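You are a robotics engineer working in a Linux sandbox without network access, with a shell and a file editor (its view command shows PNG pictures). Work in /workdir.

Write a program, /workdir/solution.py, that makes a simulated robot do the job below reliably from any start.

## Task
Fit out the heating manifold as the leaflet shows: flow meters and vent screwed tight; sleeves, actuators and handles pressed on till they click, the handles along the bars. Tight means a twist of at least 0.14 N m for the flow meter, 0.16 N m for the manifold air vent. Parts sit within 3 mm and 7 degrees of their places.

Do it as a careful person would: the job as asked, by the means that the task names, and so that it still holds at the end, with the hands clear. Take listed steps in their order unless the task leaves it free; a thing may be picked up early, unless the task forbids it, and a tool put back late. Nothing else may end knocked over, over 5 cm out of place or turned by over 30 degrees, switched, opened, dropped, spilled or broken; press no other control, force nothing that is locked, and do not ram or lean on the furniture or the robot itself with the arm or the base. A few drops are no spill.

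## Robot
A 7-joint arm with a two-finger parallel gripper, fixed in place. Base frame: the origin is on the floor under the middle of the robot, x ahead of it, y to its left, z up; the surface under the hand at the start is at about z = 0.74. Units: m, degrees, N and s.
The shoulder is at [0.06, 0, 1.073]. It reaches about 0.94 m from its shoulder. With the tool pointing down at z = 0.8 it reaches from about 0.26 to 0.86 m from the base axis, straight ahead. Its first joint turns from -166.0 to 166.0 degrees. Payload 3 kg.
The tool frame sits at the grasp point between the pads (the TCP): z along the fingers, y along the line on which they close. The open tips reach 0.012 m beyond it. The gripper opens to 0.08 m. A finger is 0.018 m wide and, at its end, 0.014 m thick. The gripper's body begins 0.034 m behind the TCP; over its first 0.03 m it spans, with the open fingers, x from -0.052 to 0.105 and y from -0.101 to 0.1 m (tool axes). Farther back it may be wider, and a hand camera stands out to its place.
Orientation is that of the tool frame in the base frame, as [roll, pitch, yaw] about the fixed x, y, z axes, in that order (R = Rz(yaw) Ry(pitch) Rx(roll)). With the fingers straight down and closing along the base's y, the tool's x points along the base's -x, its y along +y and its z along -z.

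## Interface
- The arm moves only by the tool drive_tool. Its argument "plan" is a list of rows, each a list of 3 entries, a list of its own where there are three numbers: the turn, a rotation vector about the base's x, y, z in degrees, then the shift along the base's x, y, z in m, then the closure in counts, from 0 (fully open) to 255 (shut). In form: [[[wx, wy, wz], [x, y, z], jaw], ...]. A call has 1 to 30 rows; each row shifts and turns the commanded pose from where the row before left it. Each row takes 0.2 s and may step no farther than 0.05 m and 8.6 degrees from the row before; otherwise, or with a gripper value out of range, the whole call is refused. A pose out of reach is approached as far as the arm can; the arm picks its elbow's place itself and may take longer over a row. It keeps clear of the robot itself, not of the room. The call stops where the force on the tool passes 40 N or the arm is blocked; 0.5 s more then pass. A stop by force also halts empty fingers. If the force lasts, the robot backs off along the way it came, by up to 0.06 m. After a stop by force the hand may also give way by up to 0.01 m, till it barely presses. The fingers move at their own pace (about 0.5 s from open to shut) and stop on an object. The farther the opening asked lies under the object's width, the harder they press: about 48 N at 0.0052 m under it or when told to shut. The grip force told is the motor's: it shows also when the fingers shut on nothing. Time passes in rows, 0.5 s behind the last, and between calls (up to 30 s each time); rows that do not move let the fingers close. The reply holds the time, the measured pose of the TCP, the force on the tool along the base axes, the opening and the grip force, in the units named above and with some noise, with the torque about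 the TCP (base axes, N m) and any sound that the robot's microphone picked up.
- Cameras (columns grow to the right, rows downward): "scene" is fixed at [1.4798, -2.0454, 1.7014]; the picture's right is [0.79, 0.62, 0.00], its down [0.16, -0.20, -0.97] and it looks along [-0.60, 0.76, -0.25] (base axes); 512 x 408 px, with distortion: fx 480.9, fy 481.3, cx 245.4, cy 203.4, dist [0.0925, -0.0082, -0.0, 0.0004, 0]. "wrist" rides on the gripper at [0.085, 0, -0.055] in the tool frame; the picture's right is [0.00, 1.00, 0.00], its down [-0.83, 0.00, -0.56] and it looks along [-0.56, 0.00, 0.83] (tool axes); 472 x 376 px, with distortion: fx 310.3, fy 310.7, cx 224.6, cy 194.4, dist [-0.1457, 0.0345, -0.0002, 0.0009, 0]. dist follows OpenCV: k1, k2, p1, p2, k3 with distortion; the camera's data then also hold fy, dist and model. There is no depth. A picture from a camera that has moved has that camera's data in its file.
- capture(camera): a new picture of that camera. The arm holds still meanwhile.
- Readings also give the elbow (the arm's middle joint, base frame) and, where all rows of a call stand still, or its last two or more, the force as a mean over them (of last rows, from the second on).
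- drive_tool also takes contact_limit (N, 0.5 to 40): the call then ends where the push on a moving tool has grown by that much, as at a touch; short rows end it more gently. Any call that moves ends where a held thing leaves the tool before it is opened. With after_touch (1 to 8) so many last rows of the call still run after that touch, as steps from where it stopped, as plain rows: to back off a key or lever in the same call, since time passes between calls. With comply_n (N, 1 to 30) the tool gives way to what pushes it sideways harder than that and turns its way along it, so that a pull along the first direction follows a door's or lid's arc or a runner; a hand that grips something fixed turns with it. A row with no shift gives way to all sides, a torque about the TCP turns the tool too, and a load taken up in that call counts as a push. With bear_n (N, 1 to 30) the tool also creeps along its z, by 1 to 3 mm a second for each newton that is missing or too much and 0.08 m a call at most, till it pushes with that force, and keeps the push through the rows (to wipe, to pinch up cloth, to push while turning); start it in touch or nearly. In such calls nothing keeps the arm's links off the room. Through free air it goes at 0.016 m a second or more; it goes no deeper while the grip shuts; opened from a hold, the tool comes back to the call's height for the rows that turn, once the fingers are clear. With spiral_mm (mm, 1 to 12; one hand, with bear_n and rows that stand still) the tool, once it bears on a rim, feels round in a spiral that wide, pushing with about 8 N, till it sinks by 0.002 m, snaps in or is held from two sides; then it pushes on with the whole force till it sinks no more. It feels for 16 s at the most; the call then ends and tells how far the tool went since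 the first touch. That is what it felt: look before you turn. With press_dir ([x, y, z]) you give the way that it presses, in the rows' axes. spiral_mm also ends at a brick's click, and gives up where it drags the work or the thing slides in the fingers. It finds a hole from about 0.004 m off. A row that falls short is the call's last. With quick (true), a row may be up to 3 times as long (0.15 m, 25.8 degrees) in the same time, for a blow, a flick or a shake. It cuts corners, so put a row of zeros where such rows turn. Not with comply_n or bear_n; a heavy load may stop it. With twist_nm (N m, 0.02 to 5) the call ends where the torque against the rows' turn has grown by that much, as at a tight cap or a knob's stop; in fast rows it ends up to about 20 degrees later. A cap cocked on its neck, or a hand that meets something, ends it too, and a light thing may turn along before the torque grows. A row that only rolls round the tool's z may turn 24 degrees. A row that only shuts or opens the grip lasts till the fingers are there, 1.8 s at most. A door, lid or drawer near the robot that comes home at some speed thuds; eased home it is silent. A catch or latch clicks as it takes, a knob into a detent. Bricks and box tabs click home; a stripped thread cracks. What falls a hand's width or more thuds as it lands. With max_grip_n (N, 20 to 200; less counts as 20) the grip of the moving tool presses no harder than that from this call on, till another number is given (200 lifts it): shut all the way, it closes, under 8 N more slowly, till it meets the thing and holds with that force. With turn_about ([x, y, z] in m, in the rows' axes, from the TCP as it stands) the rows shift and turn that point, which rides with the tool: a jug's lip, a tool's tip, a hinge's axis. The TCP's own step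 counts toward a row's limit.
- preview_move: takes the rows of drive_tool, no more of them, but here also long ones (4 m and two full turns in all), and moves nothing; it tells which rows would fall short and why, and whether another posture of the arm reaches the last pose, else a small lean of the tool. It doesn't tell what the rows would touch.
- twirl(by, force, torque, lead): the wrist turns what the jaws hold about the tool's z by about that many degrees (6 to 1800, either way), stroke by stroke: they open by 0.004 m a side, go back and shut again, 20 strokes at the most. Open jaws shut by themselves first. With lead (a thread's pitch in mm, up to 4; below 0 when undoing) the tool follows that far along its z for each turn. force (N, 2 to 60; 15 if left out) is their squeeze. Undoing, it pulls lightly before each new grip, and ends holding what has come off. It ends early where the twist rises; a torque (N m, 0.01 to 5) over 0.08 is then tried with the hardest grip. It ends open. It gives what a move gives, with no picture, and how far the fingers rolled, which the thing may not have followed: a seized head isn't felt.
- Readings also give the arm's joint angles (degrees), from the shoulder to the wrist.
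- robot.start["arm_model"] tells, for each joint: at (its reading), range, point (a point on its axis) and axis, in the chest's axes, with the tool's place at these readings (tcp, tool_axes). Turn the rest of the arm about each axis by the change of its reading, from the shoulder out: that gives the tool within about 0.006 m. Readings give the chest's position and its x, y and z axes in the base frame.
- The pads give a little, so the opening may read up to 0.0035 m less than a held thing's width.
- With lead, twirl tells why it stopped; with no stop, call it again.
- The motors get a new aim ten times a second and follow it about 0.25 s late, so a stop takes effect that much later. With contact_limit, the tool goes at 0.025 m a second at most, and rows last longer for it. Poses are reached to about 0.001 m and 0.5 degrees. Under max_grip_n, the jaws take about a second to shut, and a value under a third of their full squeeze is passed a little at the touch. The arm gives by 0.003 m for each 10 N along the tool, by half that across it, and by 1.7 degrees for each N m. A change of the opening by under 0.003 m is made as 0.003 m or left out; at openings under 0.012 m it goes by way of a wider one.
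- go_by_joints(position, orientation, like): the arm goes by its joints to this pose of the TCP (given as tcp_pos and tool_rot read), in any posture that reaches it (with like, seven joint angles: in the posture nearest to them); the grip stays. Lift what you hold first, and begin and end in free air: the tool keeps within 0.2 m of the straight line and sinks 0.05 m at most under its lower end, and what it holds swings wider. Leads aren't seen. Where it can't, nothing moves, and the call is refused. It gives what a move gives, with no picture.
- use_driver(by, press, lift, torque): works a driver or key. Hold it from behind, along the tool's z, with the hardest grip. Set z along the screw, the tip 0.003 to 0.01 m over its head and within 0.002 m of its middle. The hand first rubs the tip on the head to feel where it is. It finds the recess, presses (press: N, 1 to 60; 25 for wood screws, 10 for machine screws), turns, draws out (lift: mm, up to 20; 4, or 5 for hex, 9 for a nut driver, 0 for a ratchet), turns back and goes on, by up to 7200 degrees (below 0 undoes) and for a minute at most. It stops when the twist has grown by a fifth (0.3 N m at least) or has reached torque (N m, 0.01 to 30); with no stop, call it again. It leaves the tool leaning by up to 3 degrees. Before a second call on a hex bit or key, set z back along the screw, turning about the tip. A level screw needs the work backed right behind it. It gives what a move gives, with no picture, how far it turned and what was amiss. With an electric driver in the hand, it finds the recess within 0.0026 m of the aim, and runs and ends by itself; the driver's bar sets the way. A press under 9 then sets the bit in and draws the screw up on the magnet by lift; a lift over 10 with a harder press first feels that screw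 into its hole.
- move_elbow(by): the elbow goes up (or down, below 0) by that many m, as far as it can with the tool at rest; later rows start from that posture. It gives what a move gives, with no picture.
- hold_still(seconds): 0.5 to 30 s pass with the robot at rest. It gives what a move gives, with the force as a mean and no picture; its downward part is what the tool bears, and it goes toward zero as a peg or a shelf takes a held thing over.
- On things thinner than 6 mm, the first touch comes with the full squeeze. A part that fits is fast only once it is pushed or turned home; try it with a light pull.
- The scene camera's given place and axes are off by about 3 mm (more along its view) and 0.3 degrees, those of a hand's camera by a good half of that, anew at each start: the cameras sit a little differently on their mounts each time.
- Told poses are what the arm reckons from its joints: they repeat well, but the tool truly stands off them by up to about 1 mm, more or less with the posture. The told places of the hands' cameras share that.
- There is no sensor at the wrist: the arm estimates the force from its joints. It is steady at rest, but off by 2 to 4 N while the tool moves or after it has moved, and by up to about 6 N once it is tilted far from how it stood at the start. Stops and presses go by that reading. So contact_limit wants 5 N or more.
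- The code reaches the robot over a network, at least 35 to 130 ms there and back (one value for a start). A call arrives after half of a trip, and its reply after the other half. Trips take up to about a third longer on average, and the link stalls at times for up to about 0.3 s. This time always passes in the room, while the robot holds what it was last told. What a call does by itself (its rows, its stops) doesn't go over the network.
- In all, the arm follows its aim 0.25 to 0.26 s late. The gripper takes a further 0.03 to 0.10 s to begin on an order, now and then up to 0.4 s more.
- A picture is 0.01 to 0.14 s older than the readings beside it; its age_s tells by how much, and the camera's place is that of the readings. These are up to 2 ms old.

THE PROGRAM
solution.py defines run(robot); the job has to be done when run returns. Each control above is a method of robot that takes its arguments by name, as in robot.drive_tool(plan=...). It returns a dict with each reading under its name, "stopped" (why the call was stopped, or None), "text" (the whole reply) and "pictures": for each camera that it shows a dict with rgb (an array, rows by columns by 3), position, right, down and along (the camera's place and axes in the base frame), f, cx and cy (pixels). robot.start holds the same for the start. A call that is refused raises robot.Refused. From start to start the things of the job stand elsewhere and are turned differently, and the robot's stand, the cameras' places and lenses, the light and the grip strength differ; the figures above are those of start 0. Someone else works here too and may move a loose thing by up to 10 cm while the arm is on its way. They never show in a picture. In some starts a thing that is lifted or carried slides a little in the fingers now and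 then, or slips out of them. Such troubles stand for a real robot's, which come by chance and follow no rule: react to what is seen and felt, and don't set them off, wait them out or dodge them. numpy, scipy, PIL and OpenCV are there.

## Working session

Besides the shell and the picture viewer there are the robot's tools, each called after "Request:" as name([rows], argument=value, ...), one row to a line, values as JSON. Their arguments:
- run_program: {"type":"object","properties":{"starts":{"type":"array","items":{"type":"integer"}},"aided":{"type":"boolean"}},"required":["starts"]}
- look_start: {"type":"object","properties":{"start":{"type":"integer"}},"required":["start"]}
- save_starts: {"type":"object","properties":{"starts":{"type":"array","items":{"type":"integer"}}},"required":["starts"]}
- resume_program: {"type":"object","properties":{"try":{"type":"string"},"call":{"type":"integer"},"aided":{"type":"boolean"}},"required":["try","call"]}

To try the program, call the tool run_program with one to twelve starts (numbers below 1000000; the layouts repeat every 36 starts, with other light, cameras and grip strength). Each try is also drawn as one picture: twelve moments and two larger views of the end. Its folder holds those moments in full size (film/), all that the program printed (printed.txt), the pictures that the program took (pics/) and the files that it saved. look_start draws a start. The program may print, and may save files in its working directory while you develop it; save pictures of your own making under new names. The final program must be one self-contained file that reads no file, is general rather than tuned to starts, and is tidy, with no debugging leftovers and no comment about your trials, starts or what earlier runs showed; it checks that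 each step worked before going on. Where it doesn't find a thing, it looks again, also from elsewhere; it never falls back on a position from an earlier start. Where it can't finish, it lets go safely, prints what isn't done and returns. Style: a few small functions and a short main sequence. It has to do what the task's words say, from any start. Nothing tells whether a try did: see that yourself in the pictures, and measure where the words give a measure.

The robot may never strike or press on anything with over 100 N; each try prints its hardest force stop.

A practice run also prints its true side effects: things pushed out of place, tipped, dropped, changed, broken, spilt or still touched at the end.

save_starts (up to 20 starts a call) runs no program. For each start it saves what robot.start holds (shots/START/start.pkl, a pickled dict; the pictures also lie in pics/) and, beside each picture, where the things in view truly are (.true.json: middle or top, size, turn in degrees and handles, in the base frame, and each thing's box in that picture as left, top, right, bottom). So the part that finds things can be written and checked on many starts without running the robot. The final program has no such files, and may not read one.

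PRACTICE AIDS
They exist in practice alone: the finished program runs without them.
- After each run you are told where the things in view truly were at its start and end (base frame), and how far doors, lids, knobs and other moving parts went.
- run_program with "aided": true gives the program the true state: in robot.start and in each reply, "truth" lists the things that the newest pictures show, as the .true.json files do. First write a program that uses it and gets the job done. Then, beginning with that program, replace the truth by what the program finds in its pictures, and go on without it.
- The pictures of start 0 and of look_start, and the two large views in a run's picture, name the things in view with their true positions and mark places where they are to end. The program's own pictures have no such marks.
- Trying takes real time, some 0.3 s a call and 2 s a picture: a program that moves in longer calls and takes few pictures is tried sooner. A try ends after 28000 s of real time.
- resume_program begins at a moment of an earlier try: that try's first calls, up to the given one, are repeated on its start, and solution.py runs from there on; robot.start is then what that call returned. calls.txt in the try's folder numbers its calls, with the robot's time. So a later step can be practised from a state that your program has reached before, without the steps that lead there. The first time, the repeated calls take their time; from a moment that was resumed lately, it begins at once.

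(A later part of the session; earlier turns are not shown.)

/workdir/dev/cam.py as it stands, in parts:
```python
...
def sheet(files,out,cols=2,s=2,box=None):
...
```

View /tmp/a.png

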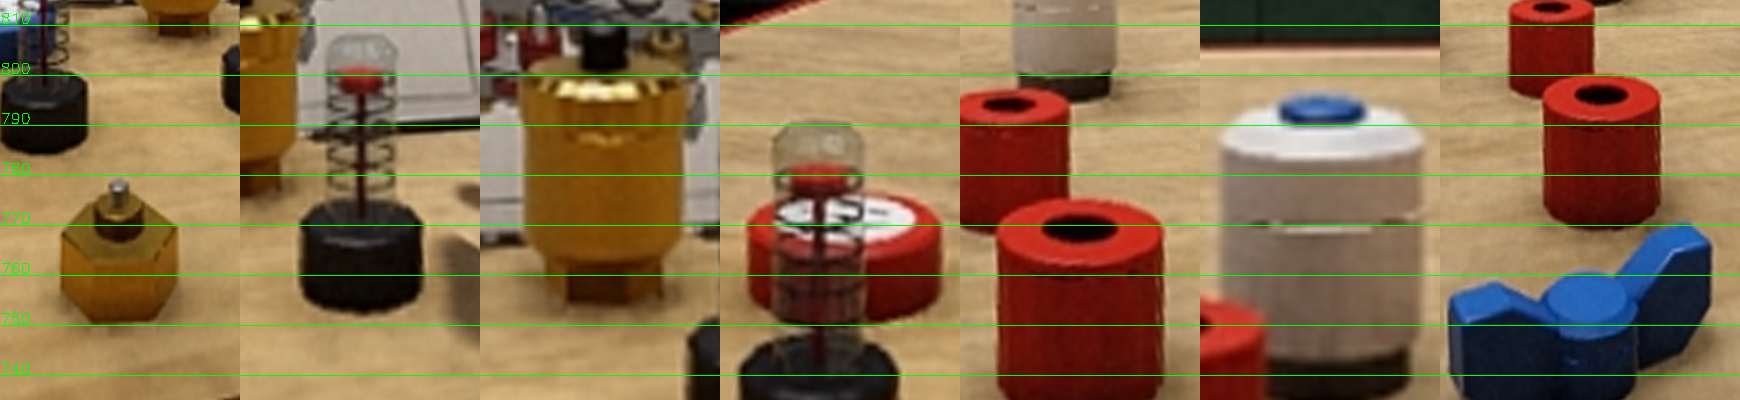

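View /tmp/b.png

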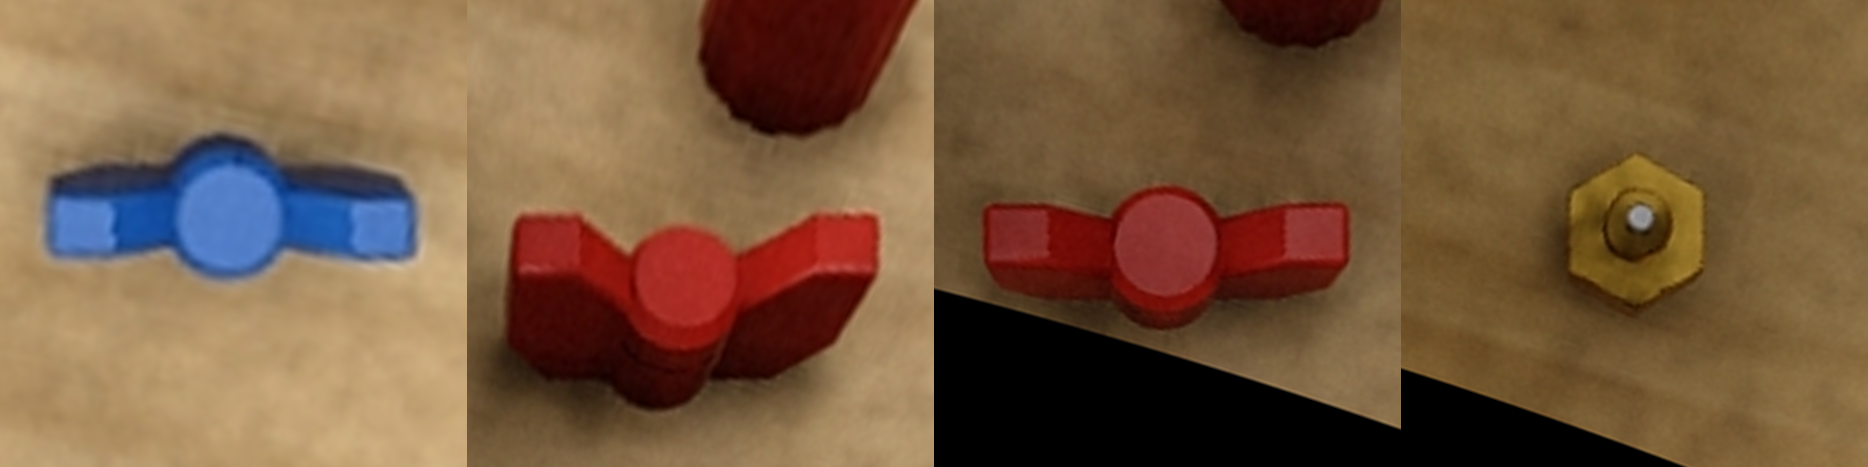

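```bash
cd /workdir; cat > dev/base.py <<'E'
import numpy as np, cv2, json
from scipy.spatial.transform import Rotation as Rot
np.set_printoptions(precision=4,suppress=True,linewidth=200)
SKIP=('chest','elbow','joints allow','joint angles')
class Arm:
    def __init__(s,robot):
        s.r=robot; s.last=robot.start; s.jaw=0
        if 'tcp_pos' not in s.last: s.last=robot.hold_still(seconds=0.5)
    @property
    def p(s): return np.array(s.last['tcp_pos'])
    @property
    def R(s): return Rot.from_euler('xyz',s.last['tool_rot'],degrees=True)
    def show(s,tag=''):
        print('--',tag,' | '.join(l for l in s.last['text'].split('\n') if not l.startswith(SKIP)))
    def call(s,name,**kw):
        s.last=getattr(s.r,name)(**kw); return s.last
    def rows(s,rows,**kw):
        return s.call('drive_tool',plan=[[[float(a) for a in w],[float(a) for a in d],int(j)] for w,d,j in rows],**kw)
    def go(s,p,R=None,jaw=None,step=0.04,**kw):
        R=s.R if R is None else R
        if jaw is not None: s.jaw=jaw
        d=np.array(p)-s.p; w=(R*s.R.inv()).as_rotvec(degrees=True)
        n=int(max(1,np.ceil(np.linalg.norm(d)/step),np.ceil(np.linalg.norm(w)/8)))
        rows=[[w/n,d/n,s.jaw]]*n
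        for i in range(0,n,30): s.rows(rows[i:i+30],**kw)
        return s.last
    def fine(s,p,R,n=3,log=False):
        for i in range(n):
            s.go(p,R); e=(s.p-p)*1000; a=(s.R*R.inv()).as_rotvec(degrees=True)
            if log: print('   err',e.round(2),a.round(2))
            if np.abs(e).max()<0.25 and np.abs(a).max()<0.25: break
    def grip(s,jaw,**kw):
        s.jaw=jaw; return s.rows([[[0,0,0],[0,0,0],jaw]],**kw)
    def still(s,n=1,**kw): return s.rows([[[0,0,0],[0,0,0],s.jaw]]*n,**kw)
    def pic(s,name=None):
        r=s.r.capture(camera='wrist'); s.truth=r.get('truth'); return r['pictures']['wrist']
    def tell(s,name,near):
        t=[t for t in s.truth if name in t['name']]
        if t: t=min(t,key=lambda t:np.linalg.norm(np.array(t['centre'][:2])-near[:2])); print('   TRUE',t)
def jaw(w): return int(round(255*(1-w/0.08)))
def down(yaw,tilt=0):
    return Rot.from_euler('z',yaw,degrees=True)*Rot.from_euler('y',-tilt,degrees=True)*Rot.from_euler('xyz',[180,0,180],degrees=True)
CAM=np.array([0.085,0,-0.055]); AL=np.array([-0.562,0,0.827])
def view(target,dist,R):
    return np.array(target)-R.apply(AL)*dist-R.apply(CAM)
def V(xy,z): return np.array([xy[0],xy[1],z])
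E
cat dev/base.py > solution.py; cat >> solution.py <<'E'
def run(robot):
    a=Arm(robot)
    ins=np.array([0.6120,0.2300]); R=down(-51+60)   # closing across flats
    a.go(V(ins,0.95),R,jaw(0.04)); a.go(V(ins,0.83),R); a.fine(V(ins,0.83),R,4,True); a.pic()
    a.go(V(ins,0.772),R,step=0.02); a.fine(V(ins,0.772),R,3,True); a.pic()
    a.grip(255,max_grip_n=30); a.show('grip'); a.pic()
    a.go(V(ins,0.80),R,step=0.01); a.show('lift'); a.go(V(ins,0.90),R); a.pic(); a.tell('insert',a.p)
    port=np.array([0.6871,-0.1305]); R=down(90)
    a.go(V(port,0.90),R); a.fine(V(port,0.866),R,4,True); a.pic(); a.tell('insert',a.p); a.show('above')
    a.go(V(port,0.838),R,step=0.004,contact_limit=6); a.show('down'); a.pic(); a.tell('insert',a.p)
    a.still(3,bear_n=8); a.show('bear'); a.pic(); a.tell('insert',a.p)
    a.grip(jaw(0.04)); a.go(V(port,0.90),R); a.pic(); a.tell('insert',a.p)
    fm=np.array([0.6750,0.2560]); R=down(22)
    a.go(V(fm,0.92),R); a.fine(V(fm,0.85),R); a.pic()
    a.go(V(fm,0.786),R,step=0.02); a.fine(V(fm,0.786),R,3,True); a.pic()
    a.grip(255,max_grip_n=30); a.show('grip'); a.pic()
    a.go(V(fm,0.81),R,step=0.01); a.show('lift'); a.go(V(fm,0.92),R); a.pic(); a.tell('flow',a.p)
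    port=np.array([0.5831,-0.1304]); R=down(90)
    a.go(V(port,0.92),R); a.fine(V(port,0.877),R,4,True); a.pic(); a.tell('flow',a.p); a.show('above')
    a.go(V(port,0.853),R,step=0.004,contact_limit=6); a.show('down'); a.pic(); a.tell('flow',a.p)
    a.still(3,bear_n=6); a.show('bear'); a.pic(); a.tell('flow',a.p)
    a.call('twirl',by=360,force=20,torque=0.2,lead=1.5); a.show('twirl'); a.pic(); a.tell('flow',a.p)
E
```

```text
(no output)
```

Request:
run_program(starts=[15], aided=true)

```text
start 15: the program ran to its end; ended at 66 s after 57 calls; force stops 0; side effects: none; picture: runs/005_start15/film.png
truly, at the start (base frame, m): valve insert middle [0.586, 0.293, 0.761], turned -68.0 degrees; valve insert middle [0.612, 0.23, 0.761], turned -51.0 degrees; valve insert middle [0.637, 0.167, 0.761], turned -34.0 degrees; red thermometer middle [0.712, 0.345, 0.757], turned -68.0 degrees; blue thermometer middle [0.738, 0.282, 0.757], turned -68.0 degrees; valve actuator middle [0.759, -0.232, 0.767], turned -120.0 degrees; flow meter middle [0.649, 0.319, 0.777], turned -68.0 degrees; locking sleeve middle [0.638, -0.31, 0.755], turned -90.0 degrees; valve actuator middle [0.702, -0.339, 0.767], turned -124.0 degrees; flow meter middle [0.675, 0.256, 0.777], turned -68.0 degrees; locking sleeve middle [0.56, -0.394, 0.755], turned -72.0 degrees; valve actuator middle [0.766, -0.452, 0.767], turned -59.0 degrees; flow meter middle [0.7, 0.193, 0.777], turned -68.0 degrees; locking sleeve middle [0.65, -0.402, 0.755], turned -85.0 degrees; manifold air vent middle [0.763, 0.219, 0.778], turned -68.0 degrees; red butterfly handle middle [0.579, -0.304, 0.751], turned -73.0 degrees
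truly, at the end (base frame, m): valve insert middle [0.687, -0.131, 0.835], turned 30.0 degrees; valve actuator middle [0.759, -0.232, 0.767], turned -120.0 degrees; locking sleeve middle [0.638, -0.31, 0.755], turned -90.0 degrees; valve actuator middle [0.702, -0.339, 0.767], turned -124.0 degrees; flow meter middle [0.583, -0.13, 0.854], turned 1.0 degrees; locking sleeve middle [0.56, -0.394, 0.755], turned -72.0 degrees; valve actuator middle [0.766, -0.452, 0.767], turned -59.0 degrees; locking sleeve middle [0.65, -0.402, 0.755], turned -85.0 degrees; red butterfly handle middle [0.579, -0.304, 0.751], turned -73.0 degrees; blue butterfly handle middle [0.495, -0.371, 0.751], turned -78.0 degrees; drilled parts board middle [0.675, 0.256, 0.749], turned -68.0 degrees
8  0.5 -0.3] [ 0.04 -0.09  0.  ]
   err [ 0.7 -0.4 -0.2] [-0.  0.  0.]
   err [-0.5  0.2 -0.1] [ 0.04 -0.09  0.  ]
-- grip clock: 36.1 | tcp_pos: [0.6744, 0.2562, 0.7859] | tool_rot: [180.0, 0.1, -158.0] | wrist_force: [-1.8, -0.1, -0.9] | mean force: [-1.75, -0.23, -0.89] | wrist_torque: [0.04, -0.11, 0.17] | opening: 0.0132 | grasp_force: 28.3
-- lift clock: 37.9 | tcp_pos: [0.6752, 0.2561, 0.8102] | tool_rot: [-179.7, -0.5, -158.0] | wrist_force: [-0.6, -0.5, -0.7] | wrist_torque: [-0.05, -0.09, -0.07] | opening: 0.014 | grasp_force: 27.6
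   TRUE {'name': 'flow meter', 'centre': [0.675, 0.256, 0.911], 'size': [0.025, 0.025, 0.062], 'yaw': -68.0, 'tilt': 0, 'foot_top_z': [0.88, 0.942]}
   err [ 0.  -0.1  1. ] [ 0.2 -0.4  0.4]
   err [-0.1 -0.2 -0.3] [ 0.2  0.2 -0.1]
   err [ 0.   1.1 -0.2] [-0.3  0.2 -0.2]
   err [-0.2  0.  -0.2] [ 0.2 -0.3  0.3]
   TRUE {'name': 'flow meter', 'centre': [0.583, -0.13, 0.868], 'size': [0.025, 0.025, 0.062], 'yaw': 1.0, 'tilt': 0, 'foot_top_z': [0.837, 0.899]}
-- above clock: 44.9 | tcp_pos: [0.5829, -0.1304, 0.8768] | tool_rot: [-179.7, 0.2, -89.7] | wrist_force: [-1.2, -1.0, -1.2] | wrist_torque: [0.2, -0.36, 0.03] | opening: 0.014 | grasp_force: 27.2
-- down clock: 46.5 | tcp_pos: [0.583, -0.1306, 0.8645] | tool_rot: [-179.7, 0.2, -89.7] | wrist_force: [-1.6, -1.4, -0.4] | wrist_torque: [0.25, -0.26, -0.08] | opening: 0.014 | grasp_force: 27.3 | stopped in row 5: the force on the tool changed by as much as was asked; the commanded pose now lies on the row's line, as far along as the tool got
   TRUE {'name': 'flow meter', 'centre': [0.583, -0.13, 0.856], 'size': [0.025, 0.025, 0.062], 'yaw': 1.0, 'tilt': 0, 'foot_top_z': [0.825, 0.887]}
-- bear clock: 47.7 | tcp_pos: [0.583, -0.1306, 0.8645] | tool_rot: [-179.7, 0.2, -89.7] | wrist_force: [-4.1, -0.8, 6.3] | mean force: [-3.77, -0.84, 5.22] | wrist_torque: [0.25, -0.2, -0.07] | opening: 0.014 | grasp_force: 27.5
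   TRUE {'name': 'flow meter', 'centre': [0.583, -0.13, 0.856], 'size': [0.025, 0.025, 0.062], 'yaw': 1.0, 'tilt': 0, 'foot_top_z': [0.825, 0.887]}
-- twirl clock: 66.0 | tcp_pos: [0.5829, -0.1303, 0.8639] | tool_rot: [-179.8, -0.1, 90.2] | wrist_force: [-1.6, -0.3, -0.4] | mean force: [-1.43, -0.27, -0.71] | wrist_torque: [-0.01, -0.19, -0.09] | opening: 0.023 | grasp_force: 0.0 | fingers rolled: 360.0 | strokes: 3
   TRUE {'name': 'flow meter', 'centre': [0.583, -0.13, 0.854], 'size': [0.025, 0.025, 0.062], 'yaw': 1.0, 'tilt': 0, 'foot_top_z': [0.823, 0.885]}
```

```bash
cd /workdir; cat runs/005_start15/printed.txt | head -40; cat > dev/sh.py <<'E'
import sys,glob
from cam import *
run=glob.glob(f'runs/{sys.argv[1]}*')[0]
fs=sorted(glob.glob(run+'/pics/*wrist.png'))
sel=eval('fs['+sys.argv[2]+']') if ':' in sys.argv[2] else [f for f in fs if str(int(f.split('/')[-1].split('_')[0])) in sys.argv[2].split(',')]
cols=int(sys.argv[3]) if len(sys.argv)>3 else 4
sheet(sel,'/tmp/a.png',cols,4/cols); print(len(fs),len(sel))
E
python3 dev/sh.py 005 1:
```

```text
   err [-0.3  0.4 -0.7] [-0.02  0.1   0.1 ]
   err [ 0.5 -0.8  0.4] [-0.02  0.1   0.  ]
   err [-0.3  0.5  0.5] [-0.02  0.1   0.1 ]
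   err [-0.3  0.6 -0.6] [ 0.06 -0.4  -0.4 ]
   err [-0.3  0.4  0.2] [-0.  -0.   0.1]
   err [-0.5 -0.1 -0.1] [-0.  -0.   0.1]
   err [0.7 0.2 0.1] [-0.  -0.   0.1]
-- grip clock: 11.3 | tcp_pos: [0.6124, 0.2297, 0.7722] | tool_rot: [180.0, 0.0, -171.4] | wrist_force: [-1.3, -0.6, -0.2] | mean force: [-1.29, -0.54, 0.03] | wrist_torque: [0.02, -0.2, 0.08] | opening: 0.0196 | grasp_force: 27.5
-- lift clock: 12.5 | tcp_pos: [0.6125, 0.2297, 0.7996] | tool_rot: [-180.0, 0.0, -170.9] | wrist_force: [-1.1, 0.5, -1.0] | wrist_torque: [0.0, -0.16, -0.17] | opening: 0.0196 | grasp_force: 26.8
   TRUE {'name': 'valve insert', 'centre': [0.611, 0.23, 0.889], 'size': [0.024, 0.02, 0.036], 'yaw': -51.0, 'tilt': 0, 'foot_top_z': [0.871, 0.907]}
   err [ 0.6 -0.4  0.7] [-0.1 -0.1  0.3]
   err [-1.  -0.4 -1.5] [-0.1 -0.   0.3]
   err [0.2 0.8 0.6] [-0.1  0.  -0.2]
   err [ 0.1 -0.5  0.3] [ 0.4 -0.  -0.2]
   TRUE {'name': 'valve insert', 'centre': [0.687, -0.132, 0.855], 'size': [0.024, 0.02, 0.036], 'yaw': 30.0, 'tilt': 0, 'foot_top_z': [0.837, 0.873]}
-- above clock: 19.8 | tcp_pos: [0.6872, -0.131, 0.8663] | tool_rot: [-180.0, 0.4, -90.2] | wrist_force: [-0.7, 0.8, 0.0] | wrist_torque: [-0.03, -0.33, -0.07] | opening: 0.0196 | grasp_force: 26.8
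-- down clock: 21.9 | tcp_pos: [0.6873, -0.13, 0.8459] | tool_rot: [180.0, 0.1, -89.8] | wrist_force: [-1.9, -1.2, 2.0] | wrist_torque: [0.21, -0.15, 0.06] | opening: 0.0196 | grasp_force: 26.8 | stopped in row 8: the force on the tool changed by as much as was asked; the commanded pose now lies on the row's line, as far along as the tool got
   TRUE {'name': 'valve insert', 'centre': [0.687, -0.131, 0.835], 'size': [0.024, 0.02, 0.036], 'yaw': 30.0, 'tilt': 0, 'foot_top_z': [0.817, 0.853]}
-- bear clock: 23.1 | tcp_pos: [0.6873, -0.13, 0.8459] | tool_rot: [180.0, 0.1, -89.8] | wrist_force: [-3.3, -0.9, 7.2] | mean force: [-3.88, -0.85, 6.31] | wrist_torque: [0.28, -0.03, 0.06] | opening: 0.0196 | grasp_force: 26.3
   TRUE {'name': 'valve insert', 'centre': [0.687, -0.131, 0.835], 'size': [0.024, 0.02, 0.036], 'yaw': 30.0, 'tilt': 0, 'foot_top_z': [0.817, 0.853]}
   TRUE {'name': 'valve insert', 'centre': [0.687, -0.131, 0.835], 'size': [0.024, 0.02, 0.036], 'yaw': 30.0, 'tilt': 0, 'foot_top_z': [0.817, 0.853]}
   err [-0.8  0.5 -0.3] [ 0.04 -0.09  0.  ]
   err [ 0.7 -0.4 -0.2] [-0.  0.  0.]
   err [-0.5  0.2 -0.1] [ 0.04 -0.09  0.  ]
-- grip clock: 36.1 | tcp_pos: [0.6744, 0.2562, 0.7859] | tool_rot: [180.0, 0.1, -158.0] | wrist_force: [-1.8, -0.1, -0.9] | mean force: [-1.75, -0.23, -0.89] | wrist_torque: [0.04, -0.11, 0.17] | opening: 0.0132 | grasp_force: 28.3
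-- lift clock: 37.9 | tcp_pos: [0.6752, 0.2561, 0.8102] | tool_rot: [-179.7, -0.5, -158.0] | wrist_force: [-0.6, -0.5, -0.7] | wrist_torque: [-0.05, -0.09, -0.07] | opening: 0.014 | grasp_force: 27.6
   TRUE {'name': 'flow meter', 'centre': [0.675, 0.256, 0.911], 'size': [0.025, 0.025, 0.062], 'yaw': -68.0, 'tilt': 0, 'foot_top_z': [0.88, 0.942]}
   err [ 0.  -0.1  1. ] [ 0.2 -0.4  0.4]
   err [-0.1 -0.2 -0.3] [ 0.2  0.2 -0.1]
   err [ 0.   1.1 -0.2] [-0.3  0.2 -0.2]
   err [-0.2  0.  -0.2] [ 0.2 -0.3  0.3]
   TRUE {'name': 'flow meter', 'centre': [0.583, -0.13, 0.868], 'size': [0.025, 0.025, 0.062], 'yaw': 1.0, 'tilt': 0, 'foot_top_z': [0.837, 0.899]}
-- above clock: 44.9 | tcp_pos: [0.5829, -0.1304, 0.8768] | tool_rot: [-179.7, 0.2, -89.7] | wrist_force: [-1.2, -1.0, -1.2] | wrist_torque: [0.2, -0.36, 0.03] | opening: 0.014 | grasp_force: 27.2
-- down clock: 46.5 | tcp_pos: [0.583, -0.1306, 0.8645] | tool_rot: [-179.7, 0.2, -89.7] | wrist_force: [-1.6, -1.4, -0.4] | wrist_torque: [0.25, -0.26, -0.08] | opening: 0.014 | grasp_force: 27.3 | stopped in row 5: the force on the tool changed by as much as was asked; the commanded pose now lies on the row's line, as far along as the tool got
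   TRUE {'name': 'flow meter', 'centre': [0.583, -0.13, 0.856], 'size': [0.025, 0.025, 0.062], 'yaw': 1.0, 'tilt': 0, 'foot_top_z': [0.825, 0.887]}
-- bear clock: 47.7 | tcp_pos: [0.583, -0.1306, 0.8645] | tool_rot: [-179.7, 0.2, -89.7] | wrist_force: [-4.1, -0.8, 6.3] | mean force: [-3.77, -0.84, 5.22] | wrist_torque: [0.25, -0.2, -0.07] | opening: 0.014 | grasp_force: 27.5
   TRUE {'name': 'flow meter', 'centre': [0.583, -0.13, 0.856], 'size': [0.025, 0.025, 0.062], 'yaw': 1.0, 'tilt': 0, 'foot_top_z': [0.825, 0.887]}
-- twirl clock: 66.0 | tcp_pos: [0.5829, -0.1303, 0.8639] | tool_rot: [-179.8, -0.1, 90.2] | wrist_force: [-1.6, -0.3, -0.4] | mean force: [-1.43, -0.27, -0.71] | wrist_torque: [-0.01, -0.19, -0.09] | opening: 0.023 | grasp_force: 0.0 | fingers rolled: 360.0 | strokes: 3
   TRUE {'name': 'flow meter', 'centre': [0.583, -0.13, 0.854], 'size': [0.025, 0.025, 0.062], 'yaw': 1.0, 'tilt': 0, 'foot_top_z': [0.823, 0.885]}
17 16
```

View /tmp/a.png

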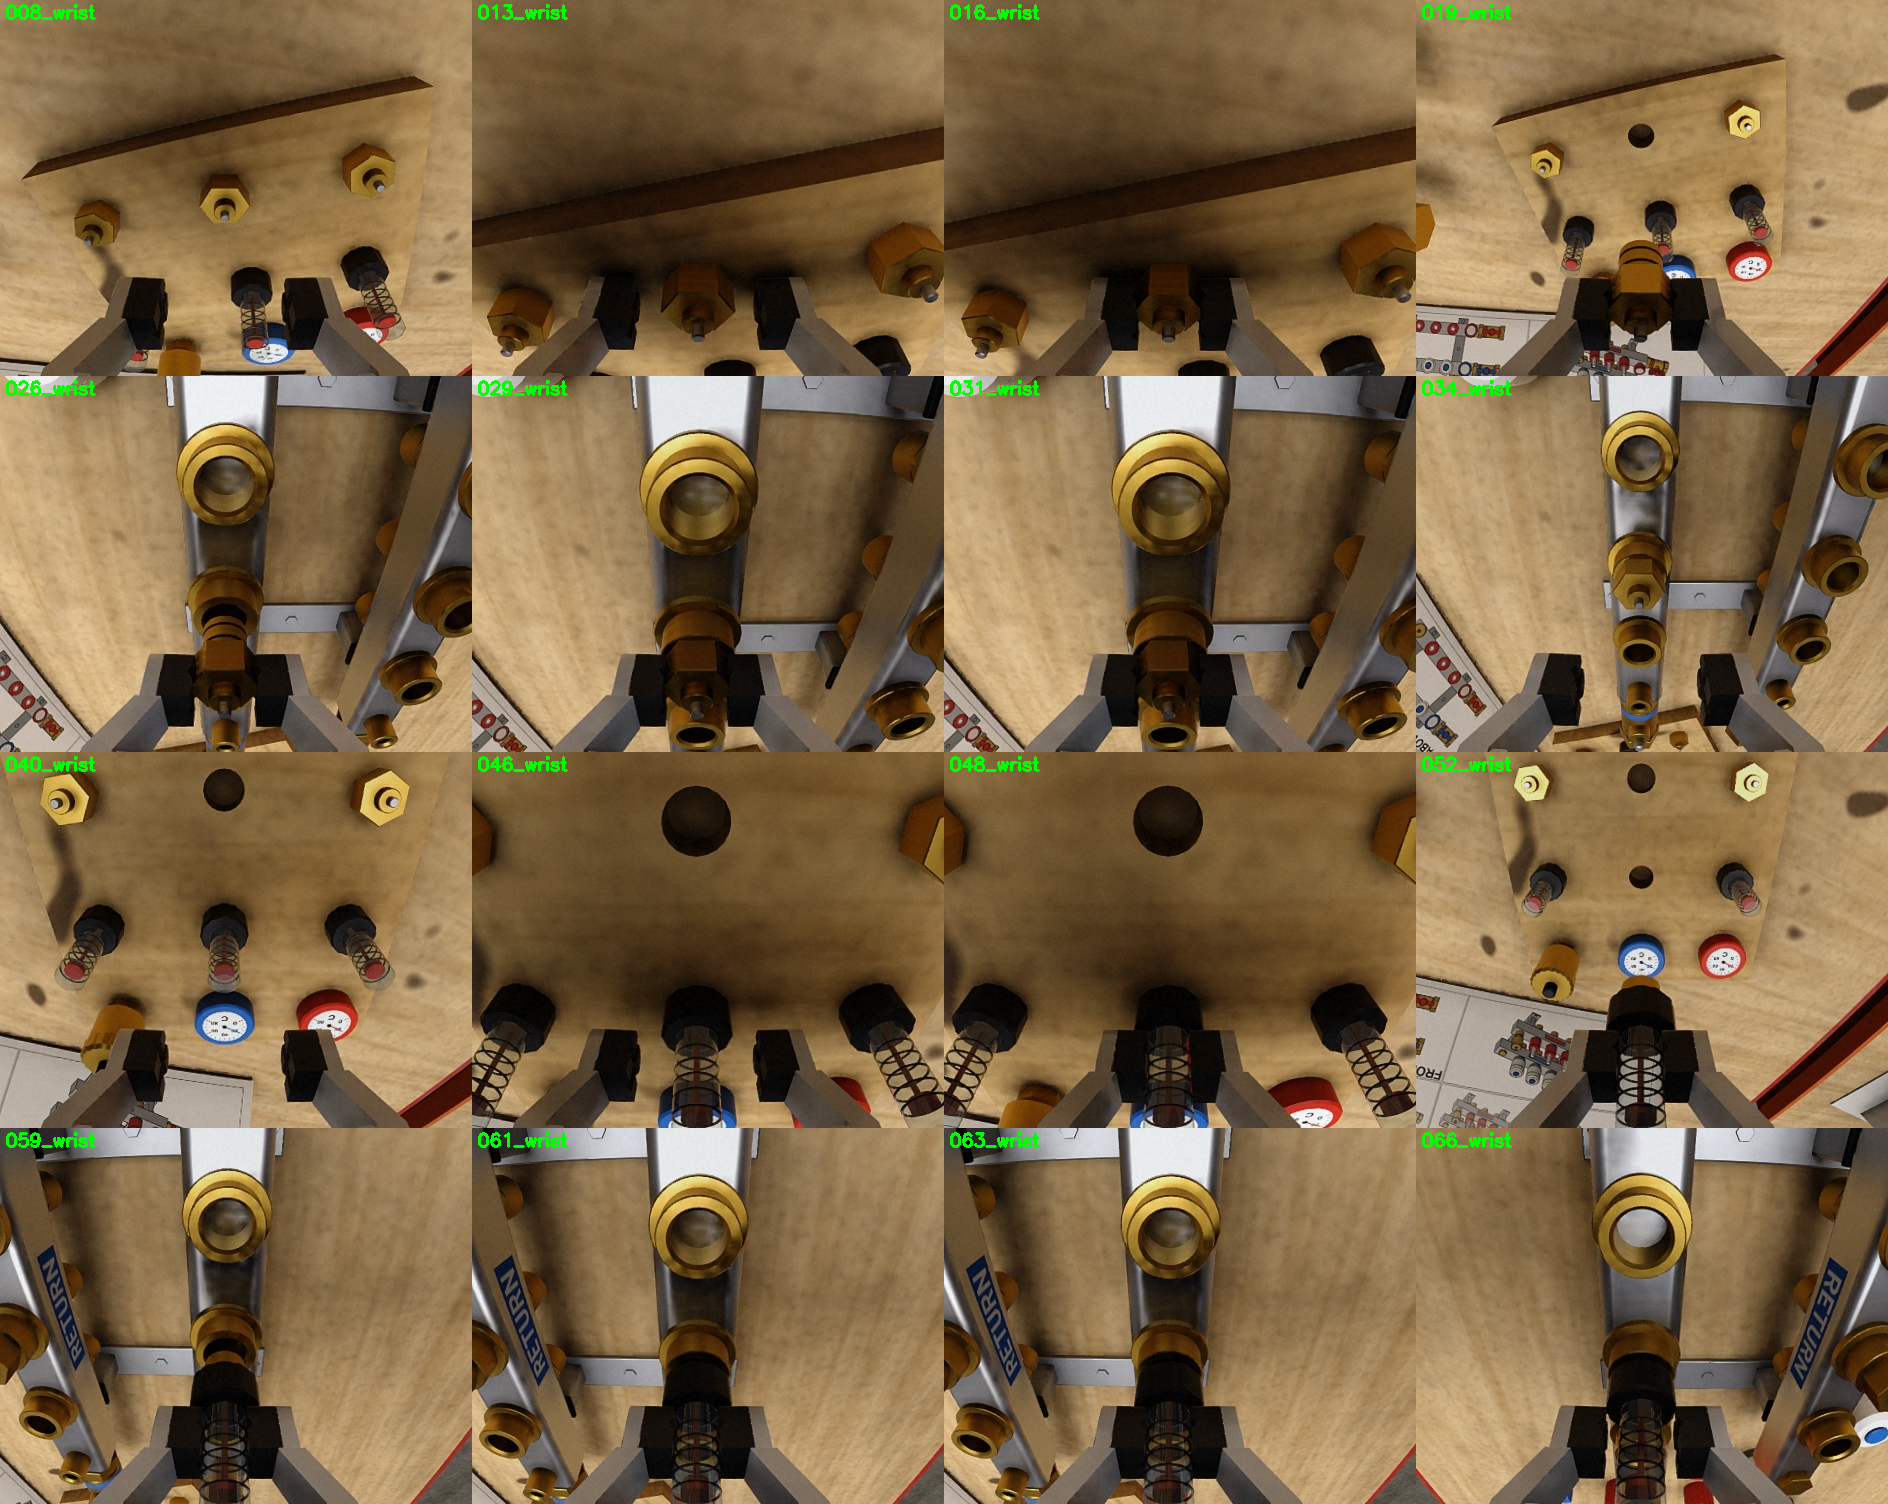

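```bash
cd /workdir; cat dev/base.py > solution.py; cat >> solution.py <<'E'
def run(robot):
    a=Arm(robot); a.jaw=jaw(0.023)
    a.call('twirl',by=1800,force=20,torque=0.2,lead=1.5); a.show('twirl'); print(a.last['joint angles']); a.pic(); a.tell('flow',a.p)
    a.call('twirl',by=90,force=30,torque=0.25,lead=1.5); a.show('twirl'); print(a.last['joint angles']); a.pic(); a.tell('flow',a.p)
    a.go(a.p+[0,0,0.07],jaw=jaw(0.03)); a.go(a.p,down(0))
    def pick(xy,z,yaw,w,name,force=40):
        R=down(yaw); a.go(V(xy,0.94),R,jaw(w)); a.go(V(xy,z+0.05),R); a.pic(); a.go(V(xy,z),R,step=0.02)
        for i in range(3):
            print('   settle',((a.p-V(xy,z))*1000).round(1)); a.call('hold_still',seconds=0.5)
        a.grip(255,max_grip_n=force); a.show('grip'); a.go(V(xy,z+0.025),R,step=0.01); a.go(V(xy,0.94),R); a.pic(); a.tell(name,a.p)
    def place(xy,z0,z1,yaw,name):
        R=down(yaw); a.go(V(xy,0.94),R); a.go(V(xy,z0),R); a.pic(); a.tell(name,a.p); a.show('above')
        a.go(V(xy,z1),R,step=0.004,contact_limit=6); a.show('down'); a.pic(); a.tell(name,a.p)
    def press(name,fs):
        for f in fs:
            a.still(4,bear_n=f); a.show(f'bear {f}'); a.pic(); a.tell(name,a.p)
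    def leave(w,name):
        a.grip(jaw(w)); a.go(V(a.p,0.94)); a.pic(); a.tell(name,a.p)
    pick([.7632,.2190],0.788,22,0.05,'vent'); place([.5829,-.2405],0.88,0.855,0,'vent'); press('vent',[6])
    a.call('twirl',by=1800,force=20,torque=0.24,lead=1.5); a.show('twirl'); print(a.last['joint angles']); a.pic(); a.tell('vent',a.p)
    leave(0.045,'vent')
    pick([.56,-.394],0.764,0,0.05,'sleeve'); place([.5831,-.1304],0.915,0.845,90,'sleeve'); press('sleeve',[8,15,22,30]); leave(0.046,'sleeve')
    pick([.702,-.339],0.775,0,0.056,'actu'); place([.6871,-.1305],0.895,0.855,90,'actu'); press('actu',[8,15,22,30]); leave(0.052,'actu')
    pick([.738,.282],0.772,22,0.054,'blue th'); place([.687,-.0192],0.87,0.84,-90,'blue th'); press('blue th',[8,15]); leave(0.052,'blue th')
    pick([.495,-.371],0.754,-78,0.04,'blue b'); place([.687,.0444],0.855,0.83,-90,'blue b'); press('blue b',[8,15,22,30]); leave(0.04,'blue b')
E
```

```text
(no output)
```

Request:
resume_program(try="005_start15", call=57, aided=true)

```text
start 15: the program ran to its end; ended at 332 s after 133 calls; force stops 1, the hardest at 40 N; side effects: none; picture: runs/006_start15/film.png
truly, at the start (base frame, m): valve insert middle [0.586, 0.293, 0.761], turned -68.0 degrees; valve insert middle [0.612, 0.23, 0.761], turned -51.0 degrees; valve insert middle [0.637, 0.167, 0.761], turned -34.0 degrees; red thermometer middle [0.712, 0.345, 0.757], turned -68.0 degrees; blue thermometer middle [0.738, 0.282, 0.757], turned -68.0 degrees; valve actuator middle [0.759, -0.232, 0.767], turned -120.0 degrees; flow meter middle [0.649, 0.319, 0.777], turned -68.0 degrees; locking sleeve middle [0.638, -0.31, 0.755], turned -90.0 degrees; valve actuator middle [0.702, -0.339, 0.767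], turned -124.0 degrees; flow meter middle [0.675, 0.256, 0.777], turned -68.0 degrees; locking sleeve middle [0.56, -0.394, 0.755], turned -72.0 degrees; valve actuator middle [0.766, -0.452, 0.767], turned -59.0 degrees; flow meter middle [0.7, 0.193, 0.777], turned -68.0 degrees; locking sleeve middle [0.65, -0.402, 0.755], turned -85.0 degrees; manifold air vent middle [0.763, 0.219, 0.778], turned -68.0 degrees; red butterfly handle middle [0.579, -0.304, 0.751], turned -73.0 degrees
truly, at the end (base frame, m): valve insert middle [0.637, 0.167, 0.761], turned -34.0 degrees; red thermometer middle [0.712, 0.345, 0.757], turned -68.0 degrees; blue thermometer middle [0.688, -0.018, 0.831], turned -180.0 degrees; valve actuator middle [0.759, -0.232, 0.767], turned -120.0 degrees; flow meter middle [0.649, 0.319, 0.777], turned -68.0 degrees; locking sleeve middle [0.638, -0.31, 0.755], turned -90.0 degrees; valve actuator middle [0.687, -0.13, 0.848], turned -34.0 degrees; flow meter middle [0.583, -0.13, 0.851], turned 1.0 degrees; locking sleeve middle [0.583, -0.13, 0.836], turned 15.0 degrees; valve actuator middle [0.766, -0.452, 0.767], turned -59.0 degrees; flow meter middle [0.7, 0.193, 0.777], turned -68.0 degrees; locking sleeve middle [0.65, -0.402, 0.755], turned -85.0 degrees; manifold air vent middle [0.583, -0.243, 0.853], turned -73.0 degrees; red butterfly handle middle [0.579, -0.304, 0.751], turned -73.0 degrees; blue butterfly handle middle [0.687, 0.045, 0.835], turned -90.0 degrees; drilled parts board middle [0.675, 0.256, 0.749], turned -68.0 degrees
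| stops so far: 1, the hardest at 40 N
-- down clock: 322.8 | tcp_pos: [0.6872, 0.0444, 0.8397] | tool_rot: [-179.8, 0.1, 89.8] | wrist_force: [-1.8, -0.4, 0.8] | wrist_torque: [0.13, -0.36, -0.05] | opening: 0.0192 | grasp_force: 39.5 | stops so far: 1, the hardest at 40 N | stopped in row 6: the force on the tool changed by as much as was asked; the commanded pose now lies on the row's line, as far along as the tool got
   TRUE {'name': 'blue butterfly handle', 'centre': [0.687, 0.045, 0.836], 'size': [0.056, 0.02, 0.022], 'yaw': -90.0, 'tilt': 0, 'foot_top_z': [0.825, 0.847]}
-- bear 8 clock: 324.2 | tcp_pos: [0.6872, 0.0443, 0.8396] | tool_rot: [-179.9, 0.1, 89.8] | wrist_force: [-1.7, -0.3, 7.5] | mean force: [-1.99, -0.32, 6.72] | wrist_torque: [0.13, -0.33, -0.03] | opening: 0.0192 | grasp_force: 39.1 | stops so far: 1, the hardest at 40 N
   TRUE {'name': 'blue butterfly handle', 'centre': [0.687, 0.045, 0.836], 'size': [0.056, 0.02, 0.022], 'yaw': -90.0, 'tilt': 0, 'foot_top_z': [0.825, 0.847]}
-- bear 15 clock: 325.6 | tcp_pos: [0.6874, 0.0442, 0.8396] | tool_rot: [-180.0, 0.0, 89.8] | wrist_force: [-4.6, -0.5, 13.8] | mean force: [-4.58, -0.5, 14.13] | wrist_torque: [0.12, -0.26, -0.04] | opening: 0.0192 | grasp_force: 39.3 | stops so far: 1, the hardest at 40 N
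   TRUE {'name': 'blue butterfly handle', 'centre': [0.687, 0.045, 0.836], 'size': [0.056, 0.02, 0.022], 'yaw': -90.0, 'tilt': 0, 'foot_top_z': [0.825, 0.847]}
-- bear 22 clock: 327.1 | tcp_pos: [0.6874, 0.0441, 0.8394] | tool_rot: [-180.0, 0.0, 89.8] | wrist_force: [-8.1, -0.6, 22.2] | mean force: [-7.75, -0.58, 21.17] | wrist_torque: [0.11, -0.21, -0.05] | opening: 0.0192 | grasp_force: 39.7 | stops so far: 1, the hardest at 40 N
   TRUE {'name': 'blue butterfly handle', 'centre': [0.687, 0.045, 0.836], 'size': [0.056, 0.02, 0.022], 'yaw': -90.0, 'tilt': 0, 'foot_top_z': [0.825, 0.847]}
-- bear 30 clock: 328.5 | tcp_pos: [0.6868, 0.0442, 0.8386] | tool_rot: [179.9, 0.0, 89.8] | wrist_force: [-12.3, -0.9, 28.9] | mean force: [-11.62, -0.9, 27.94] | wrist_torque: [0.07, -0.18, -0.01] | opening: 0.0192 | grasp_force: 39.5 | heard: snap | stops so far: 1, the hardest at 40 N
   TRUE {'name': 'blue butterfly handle', 'centre': [0.687, 0.045, 0.835], 'size': [0.056, 0.02, 0.022], 'yaw': -90.0, 'tilt': 0, 'foot_top_z': [0.824, 0.846]}
   TRUE {'name': 'blue butterfly handle', 'centre': [0.687, 0.045, 0.835], 'size': [0.056, 0.02, 0.022], 'yaw': -90.0, 'tilt': 0, 'foot_top_z': [0.824, 0.846]}
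```

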